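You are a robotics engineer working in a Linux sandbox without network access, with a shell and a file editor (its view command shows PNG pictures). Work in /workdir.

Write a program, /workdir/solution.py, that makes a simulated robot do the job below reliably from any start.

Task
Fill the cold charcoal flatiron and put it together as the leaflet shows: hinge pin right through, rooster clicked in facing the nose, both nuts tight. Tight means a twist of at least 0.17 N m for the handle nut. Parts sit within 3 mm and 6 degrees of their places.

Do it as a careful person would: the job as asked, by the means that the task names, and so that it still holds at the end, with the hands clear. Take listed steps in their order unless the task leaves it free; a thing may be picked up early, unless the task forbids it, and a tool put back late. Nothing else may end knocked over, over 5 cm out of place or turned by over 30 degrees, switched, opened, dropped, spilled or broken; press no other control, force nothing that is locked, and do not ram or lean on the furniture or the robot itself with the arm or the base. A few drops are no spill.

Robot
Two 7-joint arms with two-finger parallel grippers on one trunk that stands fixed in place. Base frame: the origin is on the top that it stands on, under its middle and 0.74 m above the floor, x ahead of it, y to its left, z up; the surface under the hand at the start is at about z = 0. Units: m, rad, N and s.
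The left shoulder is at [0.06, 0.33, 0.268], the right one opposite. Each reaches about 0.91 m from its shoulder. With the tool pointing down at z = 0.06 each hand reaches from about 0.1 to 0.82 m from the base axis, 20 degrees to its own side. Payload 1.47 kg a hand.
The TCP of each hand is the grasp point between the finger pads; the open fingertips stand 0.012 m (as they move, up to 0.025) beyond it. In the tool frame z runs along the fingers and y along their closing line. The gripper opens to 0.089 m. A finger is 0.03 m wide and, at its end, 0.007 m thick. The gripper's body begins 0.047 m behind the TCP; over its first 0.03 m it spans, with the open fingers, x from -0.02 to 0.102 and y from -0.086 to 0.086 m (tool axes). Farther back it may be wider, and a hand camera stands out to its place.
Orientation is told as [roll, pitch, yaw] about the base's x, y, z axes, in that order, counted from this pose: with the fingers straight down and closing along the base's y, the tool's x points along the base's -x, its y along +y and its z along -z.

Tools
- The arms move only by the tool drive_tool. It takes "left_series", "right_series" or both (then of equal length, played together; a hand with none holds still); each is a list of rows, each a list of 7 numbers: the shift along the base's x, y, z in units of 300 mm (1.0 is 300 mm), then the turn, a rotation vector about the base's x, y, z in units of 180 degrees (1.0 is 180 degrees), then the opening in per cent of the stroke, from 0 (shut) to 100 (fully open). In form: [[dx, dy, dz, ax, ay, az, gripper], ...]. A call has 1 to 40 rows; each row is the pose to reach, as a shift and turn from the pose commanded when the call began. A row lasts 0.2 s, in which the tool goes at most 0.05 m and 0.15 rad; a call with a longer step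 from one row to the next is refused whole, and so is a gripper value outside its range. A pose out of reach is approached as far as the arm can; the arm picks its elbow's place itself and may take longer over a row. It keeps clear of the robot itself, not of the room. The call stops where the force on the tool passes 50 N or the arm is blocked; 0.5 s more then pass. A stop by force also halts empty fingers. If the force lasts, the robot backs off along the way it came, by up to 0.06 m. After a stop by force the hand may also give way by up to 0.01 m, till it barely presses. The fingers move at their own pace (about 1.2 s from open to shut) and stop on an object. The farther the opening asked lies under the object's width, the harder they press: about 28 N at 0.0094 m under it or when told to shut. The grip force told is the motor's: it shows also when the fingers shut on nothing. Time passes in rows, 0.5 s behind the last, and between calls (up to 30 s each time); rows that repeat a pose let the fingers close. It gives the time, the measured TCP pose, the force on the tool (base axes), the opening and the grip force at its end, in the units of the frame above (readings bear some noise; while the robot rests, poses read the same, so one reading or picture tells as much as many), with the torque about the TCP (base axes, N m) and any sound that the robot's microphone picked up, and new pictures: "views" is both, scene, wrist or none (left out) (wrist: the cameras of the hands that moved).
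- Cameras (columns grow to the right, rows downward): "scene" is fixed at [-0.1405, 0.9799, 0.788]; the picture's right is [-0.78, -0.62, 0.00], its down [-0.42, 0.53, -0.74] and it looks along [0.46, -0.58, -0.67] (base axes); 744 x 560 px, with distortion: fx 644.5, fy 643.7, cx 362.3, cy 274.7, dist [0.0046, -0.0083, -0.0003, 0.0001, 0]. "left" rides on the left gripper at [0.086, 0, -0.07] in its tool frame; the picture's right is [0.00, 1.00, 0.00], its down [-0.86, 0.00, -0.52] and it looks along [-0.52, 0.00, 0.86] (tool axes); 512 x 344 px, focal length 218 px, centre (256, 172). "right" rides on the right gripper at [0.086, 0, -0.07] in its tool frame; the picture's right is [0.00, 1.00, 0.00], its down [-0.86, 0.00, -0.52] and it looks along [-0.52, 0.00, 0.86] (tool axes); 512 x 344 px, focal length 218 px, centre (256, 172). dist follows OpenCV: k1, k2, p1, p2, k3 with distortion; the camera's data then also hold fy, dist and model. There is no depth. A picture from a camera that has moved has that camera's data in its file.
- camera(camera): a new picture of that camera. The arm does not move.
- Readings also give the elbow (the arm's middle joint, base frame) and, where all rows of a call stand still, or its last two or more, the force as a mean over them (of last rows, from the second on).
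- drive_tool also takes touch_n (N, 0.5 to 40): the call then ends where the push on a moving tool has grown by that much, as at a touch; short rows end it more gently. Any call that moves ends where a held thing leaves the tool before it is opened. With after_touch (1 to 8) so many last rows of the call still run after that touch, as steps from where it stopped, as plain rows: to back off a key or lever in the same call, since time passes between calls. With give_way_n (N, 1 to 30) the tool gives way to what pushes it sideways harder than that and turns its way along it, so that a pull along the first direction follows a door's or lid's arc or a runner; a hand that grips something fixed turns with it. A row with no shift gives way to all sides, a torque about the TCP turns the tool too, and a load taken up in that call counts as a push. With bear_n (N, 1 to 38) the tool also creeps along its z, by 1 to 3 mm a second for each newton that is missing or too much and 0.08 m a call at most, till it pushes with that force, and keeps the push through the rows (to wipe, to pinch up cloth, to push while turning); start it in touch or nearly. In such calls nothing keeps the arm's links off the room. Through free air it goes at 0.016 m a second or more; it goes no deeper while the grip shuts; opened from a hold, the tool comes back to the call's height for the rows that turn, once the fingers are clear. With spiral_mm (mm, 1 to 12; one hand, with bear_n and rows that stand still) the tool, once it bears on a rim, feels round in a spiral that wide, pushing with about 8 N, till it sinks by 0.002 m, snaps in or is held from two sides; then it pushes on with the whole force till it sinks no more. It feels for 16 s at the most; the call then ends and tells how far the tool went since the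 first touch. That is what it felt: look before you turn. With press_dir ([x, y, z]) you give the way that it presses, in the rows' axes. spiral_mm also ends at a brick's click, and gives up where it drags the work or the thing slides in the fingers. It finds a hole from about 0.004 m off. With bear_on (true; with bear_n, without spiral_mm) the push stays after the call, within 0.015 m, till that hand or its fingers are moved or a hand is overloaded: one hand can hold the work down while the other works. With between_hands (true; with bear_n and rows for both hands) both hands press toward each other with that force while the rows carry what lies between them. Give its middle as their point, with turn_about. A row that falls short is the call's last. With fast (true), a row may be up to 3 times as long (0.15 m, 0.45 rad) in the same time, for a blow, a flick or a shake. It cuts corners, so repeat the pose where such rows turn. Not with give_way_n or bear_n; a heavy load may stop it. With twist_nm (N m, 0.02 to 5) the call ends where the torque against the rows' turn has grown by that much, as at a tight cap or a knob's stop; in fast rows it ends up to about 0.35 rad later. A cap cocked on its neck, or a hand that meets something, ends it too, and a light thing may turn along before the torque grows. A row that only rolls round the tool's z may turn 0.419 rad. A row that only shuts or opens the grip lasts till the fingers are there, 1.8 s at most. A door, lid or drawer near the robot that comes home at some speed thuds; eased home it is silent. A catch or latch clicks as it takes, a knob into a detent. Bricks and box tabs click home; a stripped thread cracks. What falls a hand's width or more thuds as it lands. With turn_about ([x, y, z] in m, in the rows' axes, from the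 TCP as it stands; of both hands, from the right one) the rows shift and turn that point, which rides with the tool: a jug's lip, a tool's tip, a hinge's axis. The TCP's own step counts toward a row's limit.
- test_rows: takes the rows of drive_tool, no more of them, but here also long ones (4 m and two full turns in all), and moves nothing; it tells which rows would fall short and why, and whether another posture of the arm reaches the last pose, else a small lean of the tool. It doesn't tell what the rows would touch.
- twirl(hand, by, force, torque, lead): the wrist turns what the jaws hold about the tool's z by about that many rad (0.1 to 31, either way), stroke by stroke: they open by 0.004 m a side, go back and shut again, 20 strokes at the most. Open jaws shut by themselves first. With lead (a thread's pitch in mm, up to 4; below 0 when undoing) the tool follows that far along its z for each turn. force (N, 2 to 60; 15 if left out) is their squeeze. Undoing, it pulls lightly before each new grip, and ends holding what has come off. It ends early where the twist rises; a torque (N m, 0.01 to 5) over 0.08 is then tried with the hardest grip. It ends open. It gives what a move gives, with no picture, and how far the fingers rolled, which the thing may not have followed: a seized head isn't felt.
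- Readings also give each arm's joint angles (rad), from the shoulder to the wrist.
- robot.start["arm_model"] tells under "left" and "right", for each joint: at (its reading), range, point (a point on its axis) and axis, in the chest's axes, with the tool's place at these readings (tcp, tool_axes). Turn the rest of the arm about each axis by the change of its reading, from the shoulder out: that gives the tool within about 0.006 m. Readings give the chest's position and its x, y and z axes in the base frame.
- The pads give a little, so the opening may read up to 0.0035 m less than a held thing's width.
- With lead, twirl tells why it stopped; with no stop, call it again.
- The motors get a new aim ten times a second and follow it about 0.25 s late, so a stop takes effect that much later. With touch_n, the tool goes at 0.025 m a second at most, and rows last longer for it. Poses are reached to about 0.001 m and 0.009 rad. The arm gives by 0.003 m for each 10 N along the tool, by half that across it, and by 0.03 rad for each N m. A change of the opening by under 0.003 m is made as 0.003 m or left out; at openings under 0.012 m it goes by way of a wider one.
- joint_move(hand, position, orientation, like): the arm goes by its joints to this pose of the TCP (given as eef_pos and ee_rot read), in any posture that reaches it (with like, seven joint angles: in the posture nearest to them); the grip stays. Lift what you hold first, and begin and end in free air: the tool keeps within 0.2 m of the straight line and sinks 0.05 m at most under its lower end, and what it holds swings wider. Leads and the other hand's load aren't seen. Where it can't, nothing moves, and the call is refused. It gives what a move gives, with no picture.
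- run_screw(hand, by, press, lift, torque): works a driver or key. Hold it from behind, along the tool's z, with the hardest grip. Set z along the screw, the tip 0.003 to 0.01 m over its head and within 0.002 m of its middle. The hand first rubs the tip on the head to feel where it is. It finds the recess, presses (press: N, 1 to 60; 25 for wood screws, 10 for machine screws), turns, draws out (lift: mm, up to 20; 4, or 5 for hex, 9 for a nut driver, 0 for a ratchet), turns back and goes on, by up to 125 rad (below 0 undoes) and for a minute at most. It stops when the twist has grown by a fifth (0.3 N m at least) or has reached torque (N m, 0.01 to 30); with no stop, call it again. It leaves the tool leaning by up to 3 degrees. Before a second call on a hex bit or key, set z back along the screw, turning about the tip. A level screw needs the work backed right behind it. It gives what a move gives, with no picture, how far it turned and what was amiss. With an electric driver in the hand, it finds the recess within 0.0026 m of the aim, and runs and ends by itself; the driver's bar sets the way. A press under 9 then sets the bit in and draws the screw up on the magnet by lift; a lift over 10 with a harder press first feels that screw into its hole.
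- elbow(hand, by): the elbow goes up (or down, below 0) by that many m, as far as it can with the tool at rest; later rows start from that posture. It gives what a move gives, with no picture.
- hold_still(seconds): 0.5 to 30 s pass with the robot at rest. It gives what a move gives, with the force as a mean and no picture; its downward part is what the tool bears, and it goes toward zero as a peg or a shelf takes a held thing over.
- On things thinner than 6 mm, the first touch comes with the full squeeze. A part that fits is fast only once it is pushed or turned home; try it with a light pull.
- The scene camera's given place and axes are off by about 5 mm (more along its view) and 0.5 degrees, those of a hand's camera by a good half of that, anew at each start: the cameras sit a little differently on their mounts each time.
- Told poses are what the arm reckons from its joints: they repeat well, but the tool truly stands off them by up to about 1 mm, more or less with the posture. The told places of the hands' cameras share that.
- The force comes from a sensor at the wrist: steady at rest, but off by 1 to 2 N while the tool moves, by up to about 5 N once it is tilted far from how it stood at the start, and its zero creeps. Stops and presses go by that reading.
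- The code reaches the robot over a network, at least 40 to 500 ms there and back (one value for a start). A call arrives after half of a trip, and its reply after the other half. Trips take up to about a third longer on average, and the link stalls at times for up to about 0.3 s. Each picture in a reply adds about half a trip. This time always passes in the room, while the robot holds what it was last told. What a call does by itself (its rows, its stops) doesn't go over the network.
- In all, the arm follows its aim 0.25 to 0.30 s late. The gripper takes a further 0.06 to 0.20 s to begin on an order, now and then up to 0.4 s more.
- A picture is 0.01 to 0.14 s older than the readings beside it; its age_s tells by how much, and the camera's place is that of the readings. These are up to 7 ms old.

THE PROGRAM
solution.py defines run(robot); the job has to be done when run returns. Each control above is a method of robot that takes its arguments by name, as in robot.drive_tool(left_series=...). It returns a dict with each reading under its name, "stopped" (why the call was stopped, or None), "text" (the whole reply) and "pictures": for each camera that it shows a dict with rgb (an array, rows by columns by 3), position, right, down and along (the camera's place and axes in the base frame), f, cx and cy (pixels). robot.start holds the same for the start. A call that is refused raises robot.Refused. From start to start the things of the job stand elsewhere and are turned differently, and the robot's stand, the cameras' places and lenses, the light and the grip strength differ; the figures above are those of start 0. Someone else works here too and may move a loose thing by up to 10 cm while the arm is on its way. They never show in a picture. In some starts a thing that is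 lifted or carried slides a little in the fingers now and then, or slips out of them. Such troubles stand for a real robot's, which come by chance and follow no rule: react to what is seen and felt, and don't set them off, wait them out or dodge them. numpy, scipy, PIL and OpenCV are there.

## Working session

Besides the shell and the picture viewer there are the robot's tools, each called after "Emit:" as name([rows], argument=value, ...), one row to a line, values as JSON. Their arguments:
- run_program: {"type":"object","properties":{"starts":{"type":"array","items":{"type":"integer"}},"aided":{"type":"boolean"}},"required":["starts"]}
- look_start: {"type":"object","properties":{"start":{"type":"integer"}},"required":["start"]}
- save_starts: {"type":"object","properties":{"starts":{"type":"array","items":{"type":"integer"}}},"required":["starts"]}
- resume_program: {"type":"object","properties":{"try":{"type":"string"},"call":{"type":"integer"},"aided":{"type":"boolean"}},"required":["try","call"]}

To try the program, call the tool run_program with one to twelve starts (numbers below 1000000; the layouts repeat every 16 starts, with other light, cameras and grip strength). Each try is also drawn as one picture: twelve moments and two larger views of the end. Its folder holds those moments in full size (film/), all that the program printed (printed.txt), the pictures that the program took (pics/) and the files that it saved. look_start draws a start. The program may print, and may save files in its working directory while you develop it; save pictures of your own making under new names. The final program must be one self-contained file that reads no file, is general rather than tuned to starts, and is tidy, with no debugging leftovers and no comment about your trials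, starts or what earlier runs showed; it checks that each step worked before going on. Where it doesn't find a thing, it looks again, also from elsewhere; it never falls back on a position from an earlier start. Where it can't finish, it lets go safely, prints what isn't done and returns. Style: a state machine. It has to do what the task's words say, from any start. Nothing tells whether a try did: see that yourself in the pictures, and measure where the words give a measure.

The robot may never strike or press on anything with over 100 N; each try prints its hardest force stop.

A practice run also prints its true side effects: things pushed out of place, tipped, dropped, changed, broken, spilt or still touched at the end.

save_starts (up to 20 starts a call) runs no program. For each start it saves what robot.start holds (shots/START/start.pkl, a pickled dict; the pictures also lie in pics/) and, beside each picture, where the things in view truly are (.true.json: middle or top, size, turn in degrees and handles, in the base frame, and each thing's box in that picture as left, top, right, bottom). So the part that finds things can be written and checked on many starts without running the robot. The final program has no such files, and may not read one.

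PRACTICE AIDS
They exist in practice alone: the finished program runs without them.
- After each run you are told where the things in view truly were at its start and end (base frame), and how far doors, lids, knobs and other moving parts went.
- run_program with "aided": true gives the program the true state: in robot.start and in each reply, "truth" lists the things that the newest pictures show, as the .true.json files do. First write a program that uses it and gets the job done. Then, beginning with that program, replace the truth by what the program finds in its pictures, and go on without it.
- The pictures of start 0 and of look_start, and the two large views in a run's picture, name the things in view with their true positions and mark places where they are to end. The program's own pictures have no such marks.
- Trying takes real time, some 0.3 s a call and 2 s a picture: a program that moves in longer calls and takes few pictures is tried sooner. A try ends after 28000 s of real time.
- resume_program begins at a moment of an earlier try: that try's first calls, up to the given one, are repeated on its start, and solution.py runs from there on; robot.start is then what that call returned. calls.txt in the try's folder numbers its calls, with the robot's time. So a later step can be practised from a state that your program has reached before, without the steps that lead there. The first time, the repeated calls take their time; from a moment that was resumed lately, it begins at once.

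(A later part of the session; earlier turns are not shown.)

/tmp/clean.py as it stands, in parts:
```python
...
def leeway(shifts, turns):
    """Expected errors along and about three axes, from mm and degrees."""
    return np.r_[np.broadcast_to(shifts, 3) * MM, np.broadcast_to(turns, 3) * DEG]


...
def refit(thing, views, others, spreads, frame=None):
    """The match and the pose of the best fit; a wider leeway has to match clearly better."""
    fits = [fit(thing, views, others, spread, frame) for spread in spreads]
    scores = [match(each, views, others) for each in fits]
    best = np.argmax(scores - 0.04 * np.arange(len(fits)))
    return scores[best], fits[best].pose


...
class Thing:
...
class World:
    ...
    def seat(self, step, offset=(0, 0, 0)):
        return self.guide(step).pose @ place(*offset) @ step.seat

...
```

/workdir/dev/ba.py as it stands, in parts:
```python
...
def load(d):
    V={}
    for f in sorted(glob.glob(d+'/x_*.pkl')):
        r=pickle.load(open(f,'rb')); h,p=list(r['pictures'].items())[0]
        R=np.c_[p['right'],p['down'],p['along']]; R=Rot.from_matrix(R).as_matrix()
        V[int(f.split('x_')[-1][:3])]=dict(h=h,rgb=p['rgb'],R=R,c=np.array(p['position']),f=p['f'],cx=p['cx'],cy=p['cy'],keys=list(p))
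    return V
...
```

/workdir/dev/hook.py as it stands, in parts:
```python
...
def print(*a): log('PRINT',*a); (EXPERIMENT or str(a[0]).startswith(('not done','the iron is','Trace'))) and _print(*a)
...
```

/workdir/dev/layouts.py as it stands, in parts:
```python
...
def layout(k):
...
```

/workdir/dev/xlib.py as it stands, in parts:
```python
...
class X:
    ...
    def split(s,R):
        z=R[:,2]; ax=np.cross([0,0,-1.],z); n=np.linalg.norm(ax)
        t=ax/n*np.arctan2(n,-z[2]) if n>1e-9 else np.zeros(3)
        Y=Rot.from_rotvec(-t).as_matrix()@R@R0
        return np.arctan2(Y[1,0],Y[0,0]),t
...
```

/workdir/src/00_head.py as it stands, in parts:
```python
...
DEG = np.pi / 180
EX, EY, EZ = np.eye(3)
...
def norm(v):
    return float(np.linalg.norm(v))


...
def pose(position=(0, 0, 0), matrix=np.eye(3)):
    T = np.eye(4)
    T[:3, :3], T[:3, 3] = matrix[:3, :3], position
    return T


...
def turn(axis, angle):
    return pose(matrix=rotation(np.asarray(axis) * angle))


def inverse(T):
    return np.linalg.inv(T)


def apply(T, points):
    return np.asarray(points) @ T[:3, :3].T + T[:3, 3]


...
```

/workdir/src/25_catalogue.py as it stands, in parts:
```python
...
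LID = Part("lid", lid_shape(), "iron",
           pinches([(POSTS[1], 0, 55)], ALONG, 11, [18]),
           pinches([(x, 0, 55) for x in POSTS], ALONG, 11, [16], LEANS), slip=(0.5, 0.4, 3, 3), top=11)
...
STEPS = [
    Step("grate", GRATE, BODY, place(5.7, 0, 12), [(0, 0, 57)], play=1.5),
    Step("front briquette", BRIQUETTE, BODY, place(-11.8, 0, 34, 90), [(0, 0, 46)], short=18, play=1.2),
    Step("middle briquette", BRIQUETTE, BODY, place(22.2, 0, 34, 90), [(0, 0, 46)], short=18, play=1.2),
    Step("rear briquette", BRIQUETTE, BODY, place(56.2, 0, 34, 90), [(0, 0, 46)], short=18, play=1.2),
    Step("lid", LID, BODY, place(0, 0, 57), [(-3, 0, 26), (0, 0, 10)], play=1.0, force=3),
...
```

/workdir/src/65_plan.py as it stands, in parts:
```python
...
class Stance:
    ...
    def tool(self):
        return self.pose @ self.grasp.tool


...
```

```bash
cd /workdir && cat src/70_job.py
```

```text
# --------------------------------------------------------------------------
# The job as a state machine
# --------------------------------------------------------------------------

TRIES = 12      # for each step
CREEP = 0.007   # m a second, where a part may meet its seat
STROKE = 2.3    # rad by which a nut is turned in one go
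FEELING = np.r_[[(0, 0)], circle(1, corners=6), circle(2, corners=12), circle(3, corners=16)]


def standoff(part, grasp):
    """How far the tool has to draw back for its fingertips to be clear of the part."""
    depth = fingertip(grasp.width) - apply(inverse(grasp.tool), part.shape.corners)[:, 2].min()
    return float(np.clip(depth + 15 * MM, 0.035, 0.085))


class Job:
    """Each state does one thing and returns the next state; any Trouble leads to recover.

    survey -> clear -> find -> choose -> pick -> lift -> insert [-> push_home | click | tighten] -> release -> find
                                                      -> lay_down -> release -> find
                                      -> shove -> clear
                                      -> centre -> find
                                      -> advance -> find | finish
    """

    def __init__(self, robot):
        self.world = World()
        self.mishaps = (Trouble, robot.Refused, ValueError)     # the last from a fit that has nothing to go by
        self.ways = Ways(robot, self.world)
        self.lookout = Lookout(self.world, self.ways)
        self.steps = STEPS + [step for step in STEPS if step.part in (PIN, ROOSTER)]    # these get a last look
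        self.fitted, self.cornered = {}, []
        self.thing = self.plan = None
        self.felt_home = False      # the part has gone in all the way, has clicked or has got tight
        self.troubles, self.tried = 0, []

    def run(self):
        state = self.survey
        while state:
            try:
                state = state()
            except self.mishaps as trouble:
                print(f"{state.__name__}: {trouble}")
                self.troubles += 1
                state = self.recover if self.troubles < TRIES and self.lookout.misses < 4 else self.finish

    def survey(self):
        self.lookout.survey()
        self.cornered = [thing for thing in self.world.things
                         if thing.part.holds and self.ways.from_shoulder(thing.middle) < CORNER]
        return self.clear

    def clear(self):
        """While the iron is still low, push out what lies where no grasp fits."""
        while self.cornered:
            self.thing = self.cornered.pop()
            step = next(step for step in STEPS if step.part is self.thing.part)
            if self.tried or self.planner().plan(step).track:
                self.thing = self.lookout.locate(step.part, self.thing)
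                self.plan = self.planner().plan(step)
                if self.plan.track and len(self.tried) < TRIES // 2:
                    self.cornered.append(self.thing)
                    return self.shove
            self.tried = []
        return self.find

    def planner(self):
        return Planner(self.world, self.ways, self.thing, self.tried)

    def find(self):
        """Look for the step's part: on the iron if it was last there, else wherever it lies."""
        step, thing = self.steps[0], self.thing
        if self.world.shifted:
            self.lookout.find_again()
        if not (thing in self.world.loose(step.part) and self.world.on_iron(thing)
                and self.lookout.see_fitted(thing, step, self.felt_home)):
            self.felt_home = False
            self.thing = self.lookout.locate(step.part, thing)
        return self.choose

    def choose(self):
        """Judge whether the step is done, and if it is not, how to go about it."""
        thing, part, on_iron = self.thing, self.thing.part, self.world.on_iron(self.thing)
        if on_iron and part in (BRIQUETTE, NUT):
            self.steps.sort(key=lambda step: self.world.misfit(thing, step)[0] if step.part is part else np.inf)
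        step = self.steps[0]
        aside, left, turned = self.world.misfit(thing, step)
        if part is PIN and (self.felt_home or aside < 4 * MM and norm(turned) < 8 * DEG):   # its holes keep it in line
            thing.pose, aside, turned = self.world.seat(step, step.back(left)), 0, np.zeros(3)
        error = max(np.hypot(aside, left) / (3 * MM), norm(turned) / (6 * DEG))     # in shares of what is allowed
        fussy = part in (BRIQUETTE, PIN) and len(self.tried) < TRIES // 2
        if error < (0.55 if fussy else 0.9) and (self.felt_home or part not in (ROOSTER, NUT)):
            return self.advance
        if len(self.tried) >= TRIES:
            return self.finish
        if part is BRIQUETTE and on_iron and left < 0.03:
            self.plan = self.planner().centre(step)
        elif on_iron and aside < 6 * MM and norm(turned[:2] if part is ROOSTER else turned) < 20 * DEG:
            self.plan = self.planner().go_on(step)
        else:
            self.plan = self.planner().plan(step)
        if self.plan.cost == np.inf:
            self.lookout.misses += 1
            raise Trouble(f"the {part.name} cannot be grasped where it lies")
        if self.plan.track:
            return self.centre if self.plan.step else self.shove
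        return self.pick

    def advance(self):
        self.world.iron.append(self.thing)
        self.fitted[self.steps.pop(0)] = self.thing
        self.troubles, self.tried, self.lookout.misses = 0, [], 0
        if not self.steps:
            return self.finish
        self.thing = self.fitted.get(self.steps[0])
        self.felt_home = self.thing is not None
        self.world.iron = [thing for thing in self.world.iron if thing is not self.thing]
        return self.find

    def approach(self, opening):
        """Bring the fingers up to the thing, make sure that it is still there, and tell where they belong."""
        thing, arm, grasp = self.thing, self.plan.start.arm, self.plan.start.grasp
        tool = self.plan.start.tool
        relative = inverse(thing.pose) @ tool
        self.tried.append(tool)
        arm.grip(opening)
        self.ways.travel(arm, tool @ shift(z=-standoff(thing.part, grasp)), tool)
        if not self.lookout.in_place(thing, [arm.look()]):
            raise Trouble(f"the {thing.part.name} is not where it was")
        return thing.pose @ relative

    def approach_to_slide(self):
        start = self.plan.start
        tool = self.approach(start.grasp.width)
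        if not start.arm.can_follow([tool, *self.plan.track[1:], shift(z=6 * MM) @ self.plan.track[-1]]):
            raise Trouble(f"the arm has no room to slide the {self.thing.part.name}")
        return tool

    def shove(self):
        """Put the fingertips down behind the thing and push it along."""
        arm, track = self.plan.start.arm, self.plan.track
        if not arm.steer(self.approach_to_slide(), 0.012, touch_n=3.5):
            raise Trouble(f"the fingers met something on their way behind the {self.thing.part.name}")
        arm.haven = None
        arm.follow([T for a, b in zip([arm.aim, *track[1:]], track[1:]) for T in between(a, b, 0.015)], touch_n=11)
        self.thing.pose = pose((low_tip(arm.tool) - low_tip(track[0])) * (1, 1, 0)) @ self.thing.pose
        arm.withdraw(arm.aim @ shift(z=-0.04))
        return self.clear

    def centre(self):
        """Press lightly on a briquette's top and slide it to the middle of its bay."""
        arm, tool = self.plan.start.arm, self.approach_to_slide()
        if arm.steer(shift(z=6 * MM) @ tool, 0.018, touch_n=3):
            arm.slide(-12 * MM * EZ, CREEP, touch_n=2)
        arm.slide(-1.5 * MM * EZ, 0.01)
        goal = self.plan.end.tool @ inverse(tool) @ arm.aim
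        # Going too far and back again leaves the grate, which the briquette drags along, in its middle.
        if arm.line(pose(1.8 * MM * unit((goal - arm.aim)[:3, 3])) @ goal, 0.01, touch_n=9):
            arm.line(goal, 0.005)
        self.thing.pose = self.plan.end.pose
        arm.slide(6 * MM * EZ, 0.04)
        arm.withdraw(arm.aim @ shift(z=-0.03))
        return self.find

    def pick(self):
        thing, start = self.thing, self.plan.start
        arm, grasp = start.arm, start.grasp
        tool = self.approach(start.opening)
        self.felt_home = False
        if not arm.steer(tool, 0.018, touch_n=3.5):
            if apart(arm.tool, tool) > 3 * MM:
                raise Trouble(f"the fingers met something on their way to the {thing.part.name}")
            arm.slide(1.5 * MM * EZ, 0.02)
        arm.grip(0)
        if abs(arm.width - grasp.width) > 2.8 * MM:
            arm.grip(start.opening)
            raise Trouble(f"the fingers did not close on the {thing.part.name}")
        off_centre = (inverse(arm.tool) @ tool)[:3, 3] * (1, 0, 1)
        arm.load, arm.hold = thing, pose(off_centre) @ inverse(grasp.tool)
        thing.pose = arm.tool @ arm.hold
        return self.fastening(self.lift) if self.plan.begun else self.lift

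    def fastening(self, otherwise):
        return {PIN: self.push_home, ROOSTER: self.click, NUT: self.tighten}.get(self.thing.part, otherwise)

    def lift(self):
        """Lift the load free, or draw it back the way it has come in."""
        arm, thing, step = self.plan.start.arm, self.thing, self.plan.step
        if self.plan.begun:
            goals = [self.world.seat(step, gate) @ inverse(arm.hold) for gate in step.gates[::-1]
                     if step.depth(gate) > self.world.misfit(thing, step)[1]]
        else:
            sunk = max(-lowest(each.part.shape, DOWN @ each.pose) for each in self.world.iron) - lowest(
                thing.part.shape, thing.pose) if self.world.on_iron(thing) else 0
            goals = [shift(z=max(0.03, sunk + 0.01)) @ arm.aim]
        if not all(arm.line(goal, 0.025, touch_n=12) for goal in goals) and arm.stopped:
            arm.load = None
            arm.grip(self.plan.start.opening)
            raise Trouble(f"the {thing.part.name} does not come free")
        self.lookout.see_load(arm, arm.look())
        return self.insert if step else self.lay_down

    def lay_down(self):
        arm, spot = self.plan.end.arm, self.plan.end.pose
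        self.ways.travel(arm, shift(z=0.03) @ spot @ inverse(arm.hold), spot @ inverse(arm.hold))
        arm.line(shift(z=-6 * MM) @ spot @ inverse(arm.hold), 0.01, touch_n=3)
        return self.release

    def insert(self):
        arm, step = self.plan.end.arm, self.plan.step
        self.ways.travel(arm, shift(z=0.02) @ self.world.seat(step, step.gates[0]) @ inverse(arm.hold),
                         self.world.seat(step) @ inverse(arm.hold))
        for gate, end in zip(step.gates, [*map(step.depth, step.gates[1:]), step.short * MM]):
            if not any(self.feel_in(arm, step, gate, end, count) for count in (3, 7, 26)):
                raise Trouble(f"the {step.part.name} does not go in")
        return self.release if step.guide is BOARD else self.fastening(self.release)

    def line_up(self, arm, step, gate):
        """Hold the load at a gate, going by pictures that show both it and its guide."""
        for _ in range(4):
            view = arm.look()
            self.lookout.see_load(arm, view)
            self.lookout.see_guide(self.world.guide(step), [view])
            tool = self.world.seat(step, gate) @ inverse(arm.hold)
            if apart(arm.tool, tool) < 1.2 * MM:
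                return
            arm.steer(tool, 0.015, touch_n=4)

    def feel_in(self, arm, step, gate, end, count):
        """Move the load on from a gate; where it catches, try a little aside. Tells whether it went in."""
        self.line_up(arm, step, gate)
        lined_up = self.world.seat(step, gate) @ inverse(arm.hold)
        axes = self.world.guide(step).pose[:3, :3]
        way = axes @ step.way
        sideways = np.array([np.cross(way, axes[:, 0]), axes[:, 0]])

        def gone():
            return (arm.tool - lined_up)[:3, 3] @ way

        spots, hint, calm, deepest = list(FEELING * step.play * MM), np.zeros(2), arm.force, 0
        for _ in range(count):
            aside = spots.pop(np.argmin([norm(spot - hint) + 0.3 * norm(spot) for spot in spots]))
            arm.steer(pose(way * gone() + aside @ sideways) @ lined_up, 0.01)
            arm.slide(way * (step.depth(gate) - gone() - end + 1.5 * MM), CREEP, touch_n=step.force)
            if step.depth(gate) - gone() < end + 2.5 * MM:
                return True
            pushed = sideways @ (arm.force - calm)
            hint = aside + unit(pushed) * step.play * MM if norm(pushed) > 0.9 else 0.5 * hint
            deepest = max(deepest, gone())
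            arm.slide(way * min(0, deepest - 2.5 * MM - gone()), 0.02)
        arm.steer(lined_up, 0.015)
        return False

    def push_home(self):
        """Push the pin on till its head meets the ear; if it sticks before that, draw it back."""
        arm, step = self.plan.end.arm, self.plan.step
        way = self.world.guide(step).pose[:3, :3] @ step.way
        arm.slide(-1.5 * MM * way, 0.01)
        arm.slide((self.world.misfit(self.thing, step)[1] + 5 * MM) * way, CREEP / 2, touch_n=3.5)
        return self.lift if self.plan.begun and self.world.misfit(self.thing, step)[1] > 5 * MM else self.release

    def click(self):
        """Press the rooster home; if it is not heard to snap in, try it with a light pull."""
        arm, snapped = self.plan.end.arm, False
        if self.plan.begun:
            arm.steer(pose(self.thing.pose[:3, 3], self.world.seat(self.plan.step)) @ inverse(arm.hold), 0.03)
        top = arm.aim
        while not snapped and arm.force[2] < 42 and (top - arm.aim)[2, 3] < 0.024 and arm.slide(-2 * MM * EZ, 0.005):
            snapped = "snap" in arm.reply["text"]
        arm.slide(EZ * (arm.tool - arm.aim)[2, 3], 0.02)
        if not snapped:
            if arm.slide(6 * MM * EZ, 0.003, touch_n=2.5):
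                raise Trouble("the rooster has not clicked in")
            arm.slide(-MM * EZ, 0.01)
        return self.release

    def tighten(self):
        """Run the nut down its stud till it is tight, in strokes that keep the camera off the robot."""
        arm, stud = self.plan.end.arm, self.thing.pose[:3, 3]
        arm.load = None
        spot = np.r_[stud[:2], self.world.seat(self.plan.step)[2, 3] + 5.5 * MM + fingertip(arm.width)]
        outward = pose(spot) @ turn(EZ, heading(arm.tool @ DOWN) - arm.posture[6]) @ DOWN
        arm.grip(0.034)
        arm.steer(outward, 0.1)
        for _ in range(26):
            arm.steer(outward @ turn(EZ, -STROKE / 2), 0.1)
            if arm.twirl(STROKE):
                return self.release
            arm.grip(0.034)
        raise Trouble("the nut does not get tight")

    def release(self):
        end, step = self.plan.end, self.plan.step
        end.arm.load = None
        end.arm.grip(max(end.opening, end.grasp.width + 6 * MM) if step else end.opening)
        if step:
            self.thing.pose, self.felt_home = self.world.seat(step), True
        end.arm.withdraw(end.arm.aim @ shift(z=-standoff(self.thing.part, end.grasp)))
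        return self.find

    def recover(self):
        """Back out into free air, lay down what is held, and begin the step anew."""
        for arm in self.ways.arms:
            if arm.haven is not None:
                arm.withdraw(pose(arm.haven[:3, 3], arm.aim))
            if arm.load:
                start = self.plan.start
                aloft = self.world.on_iron(Thing(arm.load.part, start.pose))
                self.plan = aloft and self.planner().lay_out(start, self.steps[0]) or Plan(start, start)
                return self.lay_down
        return self.survey if self.world.unseen else self.clear

    def finish(self):
        """Set down what is still held, take the hands away and tell what is not done."""
        for arm in self.ways.arms:
            try:
                if arm.load:
                    arm.slide(-EZ * arm.tool[2, 3], 0.015, touch_n=3)
                    arm.load = None
                    arm.grip(arm.width + 6 * MM)
                    arm.withdraw(arm.aim @ shift(z=-0.06))
                self.ways.park(arm)
            except self.mishaps as trouble:
                print(f"the {arm.hand} arm is not parked: {trouble}")
        undone = ", ".join(dict.fromkeys(step.name for step in self.steps))
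        print(f"not done: {undone}" if undone else "the iron is put together")


def run(robot):
    Job(robot).run()
```

View /tmp/a.png

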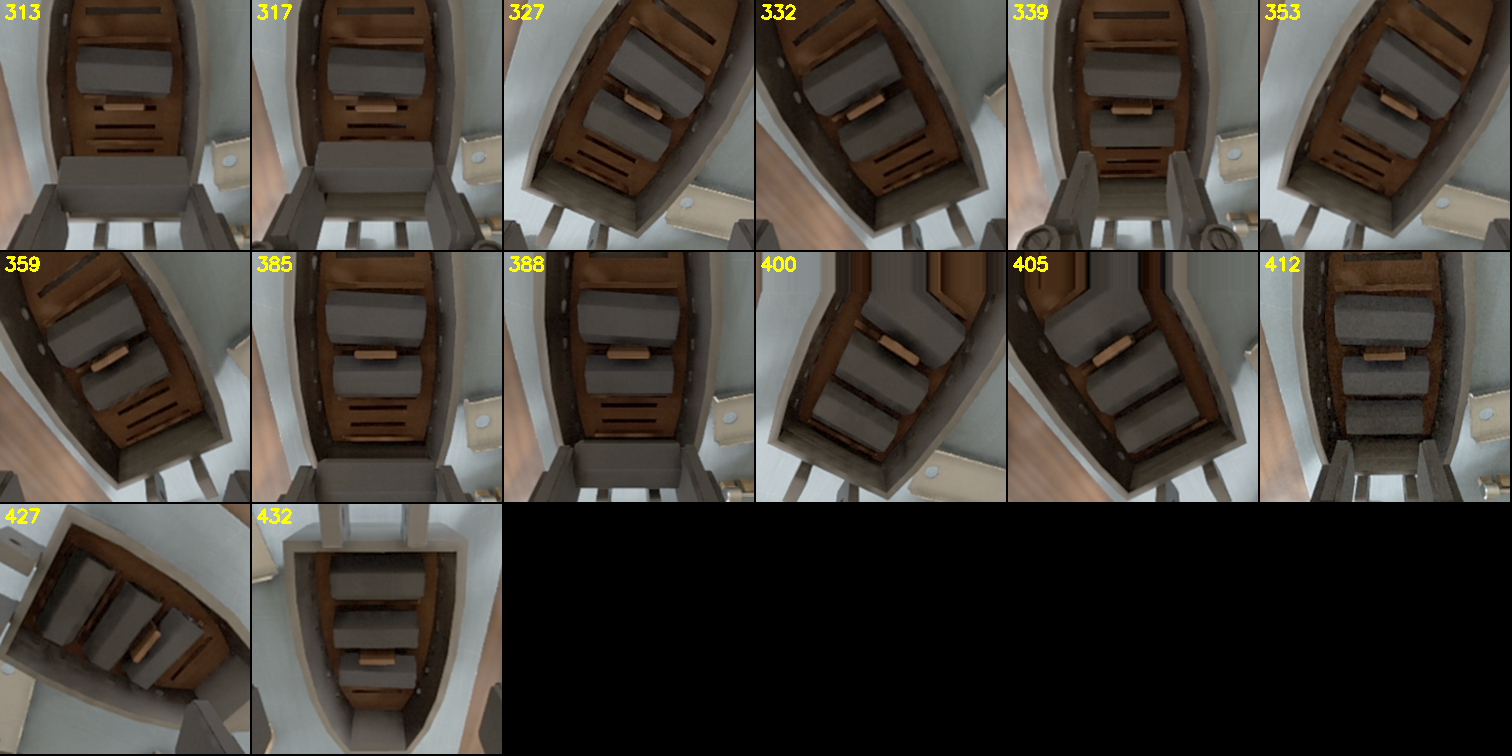

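```bash
cd /workdir && head -c 1500 runs/064_start132/calls.txt; echo; wc -l runs/064_start132/calls.txt; cat > /tmp/v132.py <<'EOF'
src=open('/workdir/dev/V').read().split('L=[]')[0]
exec(src)
d='/workdir/runs/064_start132'; k=132
w,_=layout(k%16); body=w.iron[0]; lid=Thing(LID,w.seat(STEPS[4]))
F=sorted((f for f in glob.glob(d+'/pics/*.json') if 'scene' not in f),key=lambda f:int(f.split('/')[-1].split('_')[0]))
print(body.middle,len(F))
for f in F[40:]:
    n=f.split('/')[-1][:-5]
    c=json.load(open(f))
    if norm((np.array(c['position'])-lid.middle)[:2])>.22: continue
    v=view(f)
    s,T=refit(lid,[v],[],[leeway((6,6,.5),(.3,.3,6)),leeway((2,2,.5),(.3,.3,2))])
    g=T@inverse(lid.pose)
    print(n,np.round(c['position'],2),f"{s:.2f}",np.round((apply(T,lid.part.shape.middle)-lid.middle)*1000),round(np.degrees(np.arctan2(g[1,0],g[0,0])),1))
EOF
python /tmp/v132.py
```

```text
1 1.2 s hold_still
2 1.5 s camera
3 3.0 s hold_still
4 3.3 s camera
5 4.5 s drive_tool
6 5.9 s joint_move
7 7.2 s hold_still
8 7.6 s camera
9 11.3 s joint_move
10 12.4 s drive_tool
11 14.4 s joint_move
12 15.7 s hold_still
13 16.0 s camera
14 17.3 s drive_tool
15 19.6 s joint_move
16 20.9 s hold_still
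17 21.2 s camera
18 27.1 s joint_move
19 28.5 s hold_still
20 28.8 s camera
21 31.8 s joint_move
22 33.1 s hold_still
23 33.4 s camera
24 38.5 s joint_move
25 39.9 s hold_still
26 40.2 s camera
27 42.7 s joint_move
28 44.0 s hold_still
29 44.3 s camera
30 46.9 s joint_move
31 48.2 s hold_still
32 48.5 s camera
33 50.7 s joint_move
34 52.0 s hold_still
35 52.3 s camera
36 55.5 s joint_move
37 57.0 s joint_move
38 58.3 s hold_still
39 58.6 s camera
40 60.5 s joint_move
41 61.8 s hold_still
42 62.1 s camera
43 68.0 s joint_move
44 69.3 s hold_still
45 69.6 s camera
46 78.3 s joint_move
47 82.4 s joint_move
48 83.7 s hold_still
49 84.0 s camera
50 86.1 s joint_move
51 87.4 s hold_still
52 87.7 s camera
53 90.1 s joint_move
54 91.4 s hold_still
55 91.7 s camera
56 94.1 s joint_move
57 95.4 s hold_still
58 95.8 s camera
59 98.1 s joint_move
60 99.5 s hold_still
61 99.8 s camera
62 102.1 s joint_move
63 103.5 s hold_still
64 103.8 s camera
65 136.4 s joint_move
66 138.0 s drive_tool
67 139.3 s hold_still
68 139.6 s camera
69 141.5 s drive_tool
70 143.7 s joint_move
71 145.3 s drive_tool
72 146.6 s hold_still
73 146.9 s camera
74 149.7 s drive_tool
75 151.3 s drive_tool
76 152.9 s joint
811 runs/064_start132/calls.txt
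[0.24 0.3  0.05] 139
244_left [0.24 0.35 0.21] 0.32 [-1.  7.  1.] -0.1
247_left [0.24 0.35 0.19] 0.21 [-3.  1. -0.] 1.7
258_left [0.21 0.33 0.2 ] 0.28 [-5.  4.  0.] 0.4
263_left [0.19 0.25 0.2 ] 0.34 [-8. -2.  0.] -0.3
291_left [0.24 0.33 0.21] 0.26 [ 0. -3.  0.] -2.4
294_left [0.24 0.33 0.19] 0.27 [ 0. -3. -0.] -2.1
305_left [0.21 0.29 0.2 ] 0.37 [-5.  5.  0.] -0.1
310_left [0.27 0.3  0.2 ] 0.42 [2. 5. 1.] 0.1
338_left [0.15 0.25 0.24] 0.20 [-1.  1. -0.] 6.6
341_left [0.15 0.25 0.22] 0.25 [-3. -1.  0.] 6.9
346_left [0.15 0.25 0.2 ] 0.35 [-6.  2.  0.] 4.1
349_left [0.15 0.25 0.21] 0.34 [-8.  0.  0.] 1.6
360_left [0.19 0.27 0.28] 0.43 [-9. -5.  1.] 1.0
366_left [0.29 0.27 0.28] 0.45 [ 4. -6.  1.] -1.0
382_left [0.25 0.14 0.15] 0.46 [-6.  6.  0.] -2.2
388_left [0.25 0.14 0.15] 0.38 [-3.  6.  0.] 1.9
410_left [0.19 0.23 0.24] 0.39 [-5.  3.  1.] -1.1
415_left [0.24 0.26 0.24] 0.44 [0. 4. 0.] -0.7
420_left [0.16 0.25 0.23] 0.42 [3. 3. 1.] -0.9
426_left [0.16 0.11 0.19] 0.43 [-1. -6.  1.] 0.9
432_left [0.09 0.2  0.16] 0.34 [ 1. -2. -0.] 1.9
443_left [0.07 0.23 0.27] 0.43 [-5.  0.  0.] 1.7
448_left [0.16 0.11 0.19] 0.40 [-0. -5.  1.] 1.0
454_left [0.1  0.19 0.16] 0.28 [-2. -3. -0.] 4.0
459_left [0.09 0.2  0.16] 0.25 [ 2. -4. -0.] 1.4
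494_left [0.38 0.4  0.23] 0.54 [-3. -5.  0.] 7.7
497_left [0.38 0.4  0.21] 0.70 [-4. -5.  0.] 8.2
508_left [0.36 0.48 0.2 ] 0.46 [-1. -4.  0.] 7.1
513_left [0.31 0.45 0.2 ] 0.75 [-5. -6.  0.] 6.6
529_left [0.24 0.47 0.23] 0.42 [ 5. -1.  0.] 6.9
532_left [0.23 0.47 0.21] 0.41 [ 4. -1.  0.] 6.4
535_left [0.23 0.47 0.21] 0.45 [ 5. -1.  0.] 6.6
552_left [0.29 0.35 0.25] 0.54 [ 8. -8.  1.] 5.1
558_left [0.24 0.32 0.25] 0.43 [ 3. -7.  0.] 5.7
563_left [0.37 0.22 0.18] 0.46 [-3. -3.  0.] 7.7
568_left [0.32 0.25 0.18] 0.66 [-3. -6. -0.] 6.3
574_left [0.29 0.25 0.14] 0.64 [-2. -2.  0.] 6.6
579_left [0.29 0.25 0.13] 0.72 [-2. -4.  0.] 6.4
585_left [0.24 0.38 0.29] 0.12 [-7.  1.  0.] -2.6
588_left [0.24 0.38 0.27] 0.20 [4. 4. 0.] 6.7
592_left [0.24 0.38 0.23] 0.31 [4. 4. 0.] 6.7
595_left [0.24 0.38 0.23] 0.31 [4. 5. 0.] 6.2
606_left [0.21 0.35 0.29] 0.43 [1. 3. 1.] 6.3
612_left [0.28 0.35 0.29] 0.34 [6. 4. 0.] 5.8
637_left [0.26 0.2  0.3 ] 0.21 [ 4. -3.  0.] 6.4
640_left [0.26 0.2  0.28] 0.28 [  4. -10.   0.] 7.0
652_left [0.25 0.23 0.31] 0.27 [ 3. -5.  0.] 5.2
657_left [0.3  0.32 0.31] 0.27 [12. -2.  0.] 5.3
684_left [0.21 0.26 0.3 ] 0.29 [ 2. -5.  0.] 5.4
687_left [0.21 0.26 0.28] 0.19 [ 3. 11. -0.] -2.4
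753_left [0.3  0.34 0.32] 0.31 [10. -2.  0.] 5.8
756_left [0.27 0.29 0.32] 0.42 [ 7. -7.  0.] 5.2
781_left [0.2  0.31 0.3 ] 0.30 [0. 0. 1.] 7.0
784_left [0.2  0.31 0.28] 0.24 [ 0. -1.  0.] 6.2
849_left [0.31 0.25 0.32] 0.22 [-11.  -4.  -0.] 2.0
852_left [0.28 0.19 0.32] 0.33 [  7. -10.   0.] 7.1
857_left [0.22 0.25 0.24] 0.19 [10. -7.  0.] 1.3
862_left [0.28 0.25 0.24] 0.20 [-8.  2. -0.] 1.1
867_left [0.29 0.35 0.25] 0.17 [-9.  6.  0.] 2.4
872_left [0.21 0.33 0.25] 0.20 [ 8. -2.  0.] 9.8
```

```bash
cd /workdir && ls runs/064_start132/pics/*.png | sed 's/.*\///' | awk -F_ '$1>=415 && $1<=515' | tr '\n' ' '; cat > /tmp/sheet.py <<'EOF'
import cv2,glob,numpy as np,json,sys
d,a,b=sys.argv[1],int(sys.argv[2]),int(sys.argv[3])
L=[]
for f in sorted(glob.glob(f'/workdir/runs/{d}/pics/*.png')):
    n=int(f.split('/')[-1].split('_')[0])
    if a<=n<=b:
        im=cv2.resize(cv2.imread(f),(512,344)); c=json.load(open(f[:-3]+'json'))
        cv2.putText(im,f.split('/')[-1][:-4]+' '+str(np.round(c['position'],3)),(4,18),0,.55,(0,255,255),2); L.append(im)
        print(n,np.round(c['position'],3),np.round(c['along'],2))
while len(L)%3: L.append(np.zeros_like(L[0]))
cv2.imwrite('/tmp/a.png',np.vstack([np.hstack(L[i:i+3]) for i in range(0,len(L),3)]))
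EOF
python /tmp/sheet.py 064_start132 426 497; cat dev/mk.sh; grep -n camera runs/064_start132/calls.txt | awk '{print NR, $0}' | sed -n '88,110p'; ls runs/064_start132/pics/*.png | sed 's/.*\///' | tail -n +4 | awk '{print NR,$0}' | sed -n '88,110p' | tr '\n' ' '
```

```text
415_left.png 420_left.png 426_left.png 432_left.png 443_left.png 448_left.png 454_left.png 459_left.png 472_right.png 477_right.png 485_left.png 490_left.png 494_left.png 497_left.png 508_left.png 513_left.png 426 [0.164 0.111 0.193] [ 0.    0.72 -0.69]
432 [0.088 0.198 0.164] [ 0.27  0.21 -0.94]
443 [0.074 0.232 0.267] [ 0.52 -0.   -0.86]
448 [0.164 0.11  0.192] [-0.    0.72 -0.69]
454 [0.101 0.189 0.161] [ 0.26  0.28 -0.92]
459 [0.092 0.196 0.158] [ 0.26  0.28 -0.92]
472 [0.181 0.031 0.188] [ 0.26 -0.45 -0.86]
477 [ 0.152 -0.019  0.189] [ 0.51  0.   -0.86]
485 [ 0.343 -0.11   0.044] [-0.8   0.56 -0.19]
490 [ 0.32  -0.098  0.052] [-0.8   0.57 -0.19]
494 [0.378 0.399 0.225] [-0.18  0.27 -0.95]
497 [0.376 0.4   0.206] [-0.17  0.28 -0.95]
#!/bin/bash
# mk.sh [nsteps] [RUN/s_CALL_state] [experiment.py]: dev build with logging hook
cd /workdir; cat src/*.py dev/hook.py > solution.py; echo "NSTEPS=${1:-13}" >> solution.py
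[ -n "$2" ] && { ls runs/$2.pkl; echo "RESUME='/workdir/runs/$2.pkl'" >> solution.py; }
[ -n "$3" ] && cat $3 >> solution.py
python -c "import solution" && echo built
88 442:442 812.0 s camera
89 446:446 823.0 s camera
90 449:449 827.1 s camera
91 459:459 845.7 s camera
92 464:464 853.4 s camera
93 470:470 869.8 s camera
94 475:475 878.9 s camera
95 479:479 886.3 s camera
96 482:482 890.4 s camera
97 485:485 893.7 s camera
98 502:502 923.4 s camera
99 507:507 930.5 s camera
100 512:512 937.6 s camera
101 517:517 945.8 s camera
102 523:523 957.4 s camera
103 528:528 966.3 s camera
104 533:533 983.8 s camera
105 536:536 988.0 s camera
106 540:540 996.9 s camera
107 543:543 999.9 s camera
108 554:554 1023.1 s camera
109 559:559 1029.2 s camera
110 564:564 1036.7 s camera
88 490_left.png 89 494_left.png 90 497_left.png 91 508_left.png 92 513_left.png 93 519_left.png 94 525_left.png 95 529_left.png 96 532_left.png 97 535_left.png 98 552_left.png 99 558_left.png 100 563_left.png 101 568_left.png 102 574_left.png 103 579_left.png 104 585_left.png 105 588_left.png 106 592_left.png 107 595_left.png 108 606_left.png 109 612_left.png 110 617_left.png 
```

View /tmp/a.png

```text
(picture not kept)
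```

```bash
cd /workdir && cat > /tmp/v132.py <<'EOF'
src=open('/workdir/dev/V').read().split('L=[]')[0]
exec(src)
d='/workdir/runs/'+sys.argv[1]; k=int(d.split('start')[1])
w,_=layout(k%16); body=w.iron[0]; lid=Thing(LID,w.seat(STEPS[4]))
F=sorted((f for f in glob.glob(d+'/pics/*.json') if 'scene' not in f),key=lambda f:int(f.split('/')[-1].split('_')[0]))
for f in F:
    n=f.split('/')[-1][:-5]
    if not int(sys.argv[2])<=int(n.split('_')[0])<=int(sys.argv[3]): continue
    v=view(f); out=[]
    for t,o in((body,lid),(lid,body)):
        best=None
        for a in np.linspace(0,1.2,5):
            G=pose(body.middle+a*np.array((.007,-.003,0)))@turn(EZ,7*DEG*a)@inverse(pose(body.middle))
            r=refit(Thing(t.part,G@t.pose),[v],[Thing(o.part,G@o.pose)],[leeway((3,3,1),(.3,.3,2))])
            if best is None or r[0]>best[0]: best=r
        s,T=best; g=T@inverse(t.pose)
        out.append(f"{t.part.name} {s:.2f} {np.round((apply(T,t.part.shape.middle)-t.middle)*1000)} {np.degrees(np.arctan2(g[1,0],g[0,0])):.1f}")
    print(n,np.round(v.tool[:3,3],3),np.round(v.tool[:3,2],2),*out)
EOF
python /tmp/v132.py 064_start132 415 497; cat src/45_world.py src/65_plan.py
```

```text
415_left [0.24 0.17 0.17] [ 0. -0. -1.] body 0.43 [-1.  4. -0.] -0.7 lid 0.42 [0. 4. 1.] -0.6
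420_left [0.17 0.18 0.14] [-0.    0.26 -0.97] body 0.47 [-0.  2.  0.] 1.3 lid 0.55 [1. 4. 4.] -0.3
426_left [0.16 0.21 0.15] [ 0.    0.26 -0.97] body 0.34 [-0. -0.  1.] 0.9 lid 0.52 [-2. -8.  3.] 0.3
432_left [0.15 0.22 0.08] [-0.26  0.19 -0.95] body 0.50 [-2.  1.  0.] 2.5 lid 0.36 [ 1. -2. -1.] 2.2
443_left [0.16 0.23 0.2 ] [-0. -0. -1.] body 0.43 [-2. -2. -0.] 0.8 lid 0.46 [-6. -0.  2.] 1.2
448_left [0.16 0.21 0.15] [-0.    0.26 -0.97] body 0.33 [-0. -0.  1.] 1.0 lid 0.53 [-1. -8.  3.] 0.2
454_left [0.16 0.22 0.07] [-0.28  0.25 -0.93] body 0.53 [2. 3. 0.] 4.1 lid 0.31 [-1.  1. -0.] 2.7
459_left [0.15 0.22 0.07] [-0.27  0.25 -0.93] body 0.37 [-1. -2.  0.] 4.0 lid 0.26 [ 2. -0.  0.] 1.2
472_right [ 0.22 -0.04  0.12] [-0.  0. -1.] body 0.00 [0. 0. 0.] 0.0 lid 0.00 [0. 0. 0.] 0.0
477_right [ 0.24 -0.02  0.12] [-0. -0. -1.] body 0.47 [ 5. -0.  0.] 7.2 lid 0.00 [0. 0. 0.] 0.0
485_left [ 0.25 -0.05  0.06] [-0.61  0.43 -0.67] body 0.53 [ 7. -4.  0.] 8.7 lid 0.58 [11. -4.  0.] 6.2
490_left [ 0.23 -0.03  0.07] [-0.61  0.43 -0.67] body 0.61 [ 8. -5.  0.] 8.3 lid 0.60 [11. -5.  0.] 6.3
494_left [0.38 0.4  0.12] [-0.4   0.65 -0.64] body 0.59 [ 8. -5.  0.] 9.1 lid 0.33 [-5. -2.  1.] 4.6
497_left [0.38 0.4  0.1 ] [-0.39  0.66 -0.64] body 0.60 [ 5. -5.  0.] 6.9 lid 0.42 [ 1. -0.  1.] 9.4


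# --------------------------------------------------------------------------
# What stands where
# --------------------------------------------------------------------------

class Trouble(Exception):
    """A step went wrong; the state machine decides what follows."""


@dataclass(eq=False)
class Thing:
    part: Part
    pose: np.ndarray

    @property
    def middle(self):
        return apply(self.pose, self.part.shape.middle)

    @property
    def inner(self):
        return apply(self.pose, self.part.shape.inner)

    def likest(self, T):
        """Of the poses that look like the thing's own, the one that is turned most like T."""
        return min((self.pose @ same for same in self.part.symmetries), key=lambda own: norm(gap(own, T)[3:]))


class World:
    """All that has been seen: the board, the iron as far as it is built, and the rest."""

    def __init__(self):
        self.things, self.iron, self.board = [], [], None
        self.unseen = 0.27      # below this height there may be things not yet known
        self.shifted = False    # the iron or the board was not where it had been

    def others(self, *without):
        return [thing for thing in self.things if thing not in without]

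    def loose(self, part):
        return [thing for thing in self.others(*self.iron) if thing.part is part]

    def top(self, without):
        """The height of the tallest part."""
        return max([self.unseen, 0.12] + [apply(thing.pose, thing.part.shape.corners)[:, 2].max()
                                          for thing in self.others(without) if thing.part.holds])

    def move(self, thing, T):
        """Put a thing at a pose; what is built into the iron goes with it."""
        change = T @ inverse(thing.pose)
        for each in self.iron if thing in self.iron else [thing]:
            each.pose = change @ each.pose

    def guide(self, step):
        return next(thing for thing in self.things if thing.part is step.guide)

    def seat(self, step, offset=(0, 0, 0)):
        return self.guide(step).pose @ place(*offset) @ step.seat

    def misfit(self, thing, step):
        """How far a thing is off a step's way in, how much of that way is left, and how it is turned."""
        seat = self.seat(step)
        way = self.guide(step).pose[:3, :3] @ step.way
        off = apply(seat, thing.part.shape.middle) - thing.middle
        return norm(off - way * (off @ way)), off @ way, gap(thing.likest(seat), seat)[3:]

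    def beside_iron(self, point):
        """How far a point is from the iron's outline, seen from above."""
        body = self.iron[0]
        return body.part.shape.distance(apply(inverse(body.pose), [point]) * (1, 1, 0) + 6 * MM * EZ)[0]

    def on_iron(self, thing):
        return self.beside_iron(thing.middle) < 0.03 and lowest(thing.part.shape, thing.pose) > BOARD_TOP + 7 * MM

    def decks(self):
        """The levels on the iron where a part can come to lie, as copies of the board."""
        levels = {round(thing.pose[2, 3] + thing.part.top * MM, 3) for thing in self.iron if thing.part.top}
        return [Thing(BOARD, shift(z=level - BOARD_TOP) @ self.board.pose) for level in sorted(levels)]

    def floor(self, thing):
        """The board, or the deck on which a thing lies."""
        foot = lowest(thing.part.shape, thing.pose) - BOARD_TOP + 5 * MM
        return [self.board, *(deck for deck in self.decks() if self.on_iron(thing) and deck.pose[2, 3] < foot)][-1]


def separation(shape, T, things, far=0.03):
    """The least distance between a shape at T and the things, up to far."""
    least = far
    for thing in things:
        other, relative = thing.part.shape, inverse(thing.pose) @ T
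        for a, b, into_b in ((shape, other, relative), (other, shape, inverse(relative))):
            if b.distance(apply(into_b, a.middle[None]))[0] > a.radius + least:
                break
            points = apply(into_b, a.skin)
            points = points[((points > b.low - least) & (points < b.high + least)).all(1)]
            if len(points):
                least = min(least, b.distance(points).min())
    return least


def in_sight(eye, points, things):
    """Which points none of the things hides from the eye."""
    seen = np.ones(len(points), bool)
    for thing in things:
        back = inverse(thing.pose)
        seen[seen] = ~thing.part.shape.hides(apply(back, eye), apply(back, points[seen]))
    return seen


def lowest(shape, T):
    return (shape.corners @ T[2, :3]).min() + T[2, 3]


# --------------------------------------------------------------------------
# Choosing the hand and the grasp
# --------------------------------------------------------------------------

CORNER = 0.2    # this near to a shoulder's column, the arm is cramped
STRIDE = 0.01   # between the poses of a push


@dataclass(eq=False)
class Stance:
    """A hand at a grasp of a part that lies at a pose."""
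    cost: float
    arm: Arm = None
    grasp: Grasp = None
    pose: np.ndarray = None
    opening: float = 0

    @property
    def tool(self):
        return self.pose @ self.grasp.tool


@dataclass(eq=False)
class Plan:
    """Take a part and put it in by a step, or, without a step, lay it out."""
    start: Stance
    end: Stance
    step: Step = None
    track: list = None      # the tool's poses, where the fingertips slide the part and do not lift it
    begun: bool = False     # the part is already on its way in

    @property
    def cost(self):
        return self.start.cost + self.end.cost


def cheapest(options):
    return min(options, key=lambda option: option.cost)


def low_tip(tool):
    """The point under the shut fingertips, as low as they reach."""
    skin = apply(tool, gripper_shape(0).skin)
    return np.r_[skin[skin[:, 2] < skin[:, 2].min() + 12 * MM, :2].mean(0), skin[:, 2].min()]


class Planner:
    """Plans for one loose thing, keeping off the tool poses that have been tried on it."""

    def __init__(self, world, ways, thing, tried=()):
        self.world, self.ways, self.thing, self.tried = world, ways, thing, tried
        self.ratings = {}

    def rate(self, arm, tool, width):
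        """The cost of a tool pose round a part of this width, and the best opening there."""
        def room(T, slack):
            return self.ways.room(arm, T, width + slack, self.thing)

        lean = np.arccos(np.clip(-tool[2, 2], -1, 1))
        strain = self.ways.effort(arm, tool, width + 3 * MM, self.thing) if lean < MOST_LEAN else np.inf
        if strain == np.inf:
            return np.inf, 0
        margin, slack = max((min(room(shift(z=4 * MM) @ tool, slack), slack / 2 if width else 1, 6 * MM), slack)
                            for slack in np.array([3, 6, 10, 15, 22]) * MM if room(tool, slack) > 0.5 * MM)
        margin = min(margin, *(room(tool @ shift(z=-back), slack) for back in (0.025, 0.05)))
        if margin < 0.5 * MM or self.ways.posture(arm, tool @ shift(z=-0.05))[0] is None:
            return np.inf, 0
        stretch = max(0, norm((tool[:3, 3] - arm.kinematics.shoulder)[:2]) - 0.4)
        repeats = sum(apart(tool, T) < 12 * MM for T in self.tried)
        return strain + lean + lean ** 4 + 6 * (1 - margin / (6 * MM)) ** 2 + 3 * stretch + 1.5 * repeats, width + slack

    def stance(self, arm, grasp, T):
        tool = T @ grasp.tool
        key = (arm, grasp.width, *np.round(tool, 4).ravel())
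        if key not in self.ratings:
            self.ratings[key] = self.rate(arm, tool, grasp.width)
        cost, opening = self.ratings[key]
        return Stance(cost + grasp.risk, arm, grasp, T, opening)

    def start(self, arm, grasp, T):
        return cheapest(self.stance(arm, grasp, T @ same) for same in self.thing.part.symmetries)

    def ways_in(self, start, step):
        """The plans that lead from a grasp into a step's seat; the block takes the rooster any way round."""
        steps = [replace(step, seat=step.seat @ spin) for spin in spins(EZ, 12)] if step is STAND_UP else [step]
        return [Plan(start, self.stance(start.arm, start.grasp, self.world.seat(s, s.back(s.short * MM))), s)
                for s in steps]

    def direct(self, T, step):
        """The cheapest plan from the pose T into the iron; a lying rooster is first stood up."""
        part = self.thing.part
        lying = part is ROOSTER and T[2, 2] < 0.8
        plans = [Plan(Stance(np.inf), Stance(np.inf))]
        for arm, grasp in product(self.ways.arms, TILTING_HOLDS if lying else part.holds):
            start = self.start(arm, grasp, T)
            if start.cost < cheapest(plans).cost and not (part is NUT and T[2, 2] < np.cos(8 * DEG)):
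                plans += self.ways_in(start, STAND_UP if lying else step)
        return cheapest(plans)

    def free_spots(self, T, grasp):
        """Poses in which the part, taken up at T, can be let go on the board; the nearer and freer first."""
        shape, board, gripper = self.thing.part.shape, self.world.board, gripper_shape(round(grasp.width / MM))
        lay = levelled(Thing(self.thing.part, T)) if grasp.lay is None else grasp.lay
        level = pose(matrix=lay) @ pose(-shape.middle)
        level = shift(z=BOARD_TOP - min(lowest(shape, level), lowest(gripper, level @ grasp.tool) - MM)) @ level
        others, spots = self.world.others(self.thing, board), []
        for along, across, yaw in product(range(-320, 321, 40), range(-80, 81, 40), range(0, 360, 45)):
            local = place(along, across, 0, yaw) @ level
            outline = apply(local, shape.skin)[:, :2]
            if (abs(outline) < BOARD.shape.high[:2] - 10 * MM).all():
                fittings = cKDTree(np.array([SOCKET, CRADLE]) * MM).query(outline)[0].min() - 0.03
                free = min(fittings, separation(shape, board.pose @ local, others, 0.06))
                if free > 8 * MM:
                    spots.append((0.05 * apart(board.pose @ local, T, 0) - free, board.pose @ local))
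        return [spot for _, spot in sorted(spots, key=FIRST)]

    def lay_out(self, start, step):
        """A plan that lays the part where the next grasp is easy, if there is such a place."""
        plans = [(np.inf, None)]
        ends = [self.stance(start.arm, start.grasp, spot) for spot in self.free_spots(start.pose, start.grasp)[:160]]
        for end in sorted((end for end in ends if end.cost < 2 * AWKWARD), key=lambda end: end.cost)[:45:3]:
            onward = self.direct(end.pose, step).start.cost
            plans.append((end.cost + min(onward, 10), Plan(start, end)))
            if onward < 0.6:
                break
        return min(plans, key=FIRST)[1]

    def footing(self, move=0):
        """The point on the board or the bench under the thing's centre, after a move."""
        centre = apply(self.thing.pose, self.thing.part.shape.centre) + move
        return np.r_[centre[:2], ground(centre[None], self.world.board)]

    def behind(self, way, tool):
        """The tool, turned as it is, with its shut fingertips low down behind the thing."""
        tool = pose(self.footing() + 3.5 * MM * EZ - low_tip(tool)) @ tool
        while separation(gripper_shape(0), tool, [self.thing], 5 * MM) < 2.5 * MM:
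            tool = pose(-2 * MM * way) @ tool
        return tool

    def pushing(self, arm, tool, way):
        """The stance of shut fingers that push; their edge is best level and square to the way."""
        grasp = Grasp(inverse(self.thing.pose) @ tool, 0, 3 * np.hypot(tool[2, 0], tool[:3, 0] @ way))
        return self.stance(arm, grasp, self.thing.pose)

    def push_on(self, start, move):
        """Stances that lead the fingertips along a move, as far as the hand finds a lean that fits."""
        stances, way = [start], unit(move)
        tilts = [turn(EX, a) @ turn(EY, b) @ turn(EZ, c) for a, b, c in product(np.radians([0, 4, -4]), repeat=3)]
        for _ in range(round(norm(move) / STRIDE)):
            spot = low_tip(stances[-1].tool) + STRIDE * way
            tools = [tilt @ stances[-1].tool for tilt in tilts]
            best = cheapest(self.pushing(start.arm, pose(spot - low_tip(tool)) @ tool, way) for tool in tools)
            if best.cost == np.inf:
                break
            stances.append(best)
        return stances

    def cramp(self, point):
        """How awkward it is to take up a thing that lies at a point."""
        efforts = [[self.ways.effort(arm, pose(point + 0.025 * EZ) @ spin @ DOWN, 0.05, self.thing)
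                    for arm in self.ways.arms] for spin in spins(EZ, 8)]
        return np.minimum(np.min(efforts, 1), AWKWARD).mean() + 15 * max(0, CORNER - self.ways.from_shoulder(point))

    def shove_out(self):
        """A plan that pushes the part out of a corner, if there is any."""
        thing, others = self.thing, self.world.others(self.thing)
        raised, at_first = shift(z=2 * MM) @ thing.pose, self.cramp(thing.middle)

        def toll(move):
            free = min(separation(thing.part.shape, pose(move * i / 30) @ raised, others, 3 * MM) for i in range(1, 31))
            left = self.cramp(thing.middle + move) if free > -2.5 * MM else np.inf
            fall = (self.footing() - self.footing(move))[2]
            return 14 * norm(move) + 600 * (fall - free) + 4 * left if left < at_first - 0.05 else np.inf

        lanes = [min(((toll(way * length), way * length) for length in (30, 60, 90, 130, 180)), key=FIRST)
                 for way in ring(circle(1, corners=36), 0)]
        best = np.inf, None
        for least, move in sorted(lanes, key=FIRST)[:12]:
            if least + 2 >= best[0]:
                break
            way = unit(move)
            facing = turn(EZ, np.arctan2(way[0], -way[1])) @ DOWN
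            tools = [self.behind(way, turn(side[:3, 1], lean) @ spin @ facing)
                     for side, lean, spin in product(spins(EZ, 36), np.radians([12, 30, 38, 44, 50]), spins(EZ, 2))]
            starts = [self.pushing(arm, tool, way) for arm, tool in product(self.ways.arms, tools)]
            for start in sorted((start for start in starts if start.cost < np.inf), key=lambda start: start.cost)[:3]:
                stances = self.push_on(start, move)
                gone = way * STRIDE * (len(stances) - 1)
                plan = Plan(start, replace(start, pose=pose(gone) @ thing.pose), track=[each.tool for each in stances])
                best = min(best, (start.cost + max(each.cost for each in stances) + toll(gone), plan), key=FIRST)
        return best[1]

    def centre(self, step):
        """A plan that slides a briquette to the middle of its bay."""
        height = self.thing.middle[2]
        seat = flat(self.world.seat(step), height)
        lies = flat(self.thing.likest(seat), height)
        halfway = shift(-0.5 * np.clip((inverse(seat) @ lies)[0, 3], -0.016, 0.016))
        touches = [replace(touch, tool=halfway @ touch.tool) for touch in FINGERTIPS]
        plan = cheapest(Plan(self.stance(arm, touch, lies), self.stance(arm, touch, seat), step)
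                        for arm, touch in product(self.ways.arms, touches))
        return replace(plan, track=[plan.start.tool, plan.end.tool])

    def go_on(self, step):
        """A plan that takes hold of a part which has stuck on its way in."""
        return replace(self.direct(self.thing.pose, step), begun=True)

    def plan(self, step):
        part, T = self.thing.part, self.thing.pose
        direct = self.direct(T, step)
        if direct.start.cost < 0.8 * AWKWARD:
            return direct
        starts = [self.start(arm, grasp, T) for arm, grasp in product(self.ways.arms, part.spare_holds)]
        starts = sorted((start for start in starts if start.cost + 1 < direct.start.cost), key=lambda start: start.cost)
        plans = (self.lay_out(start, step) for start in starts[:4])
        plan = next((plan for plan in plans if plan), direct)
        if plan.start.cost > 1.5 * AWKWARD and sum(apart(T, earlier, 0) < 0.1 for earlier in self.tried) < 6:
            return self.shove_out() or plan
        return plan
```

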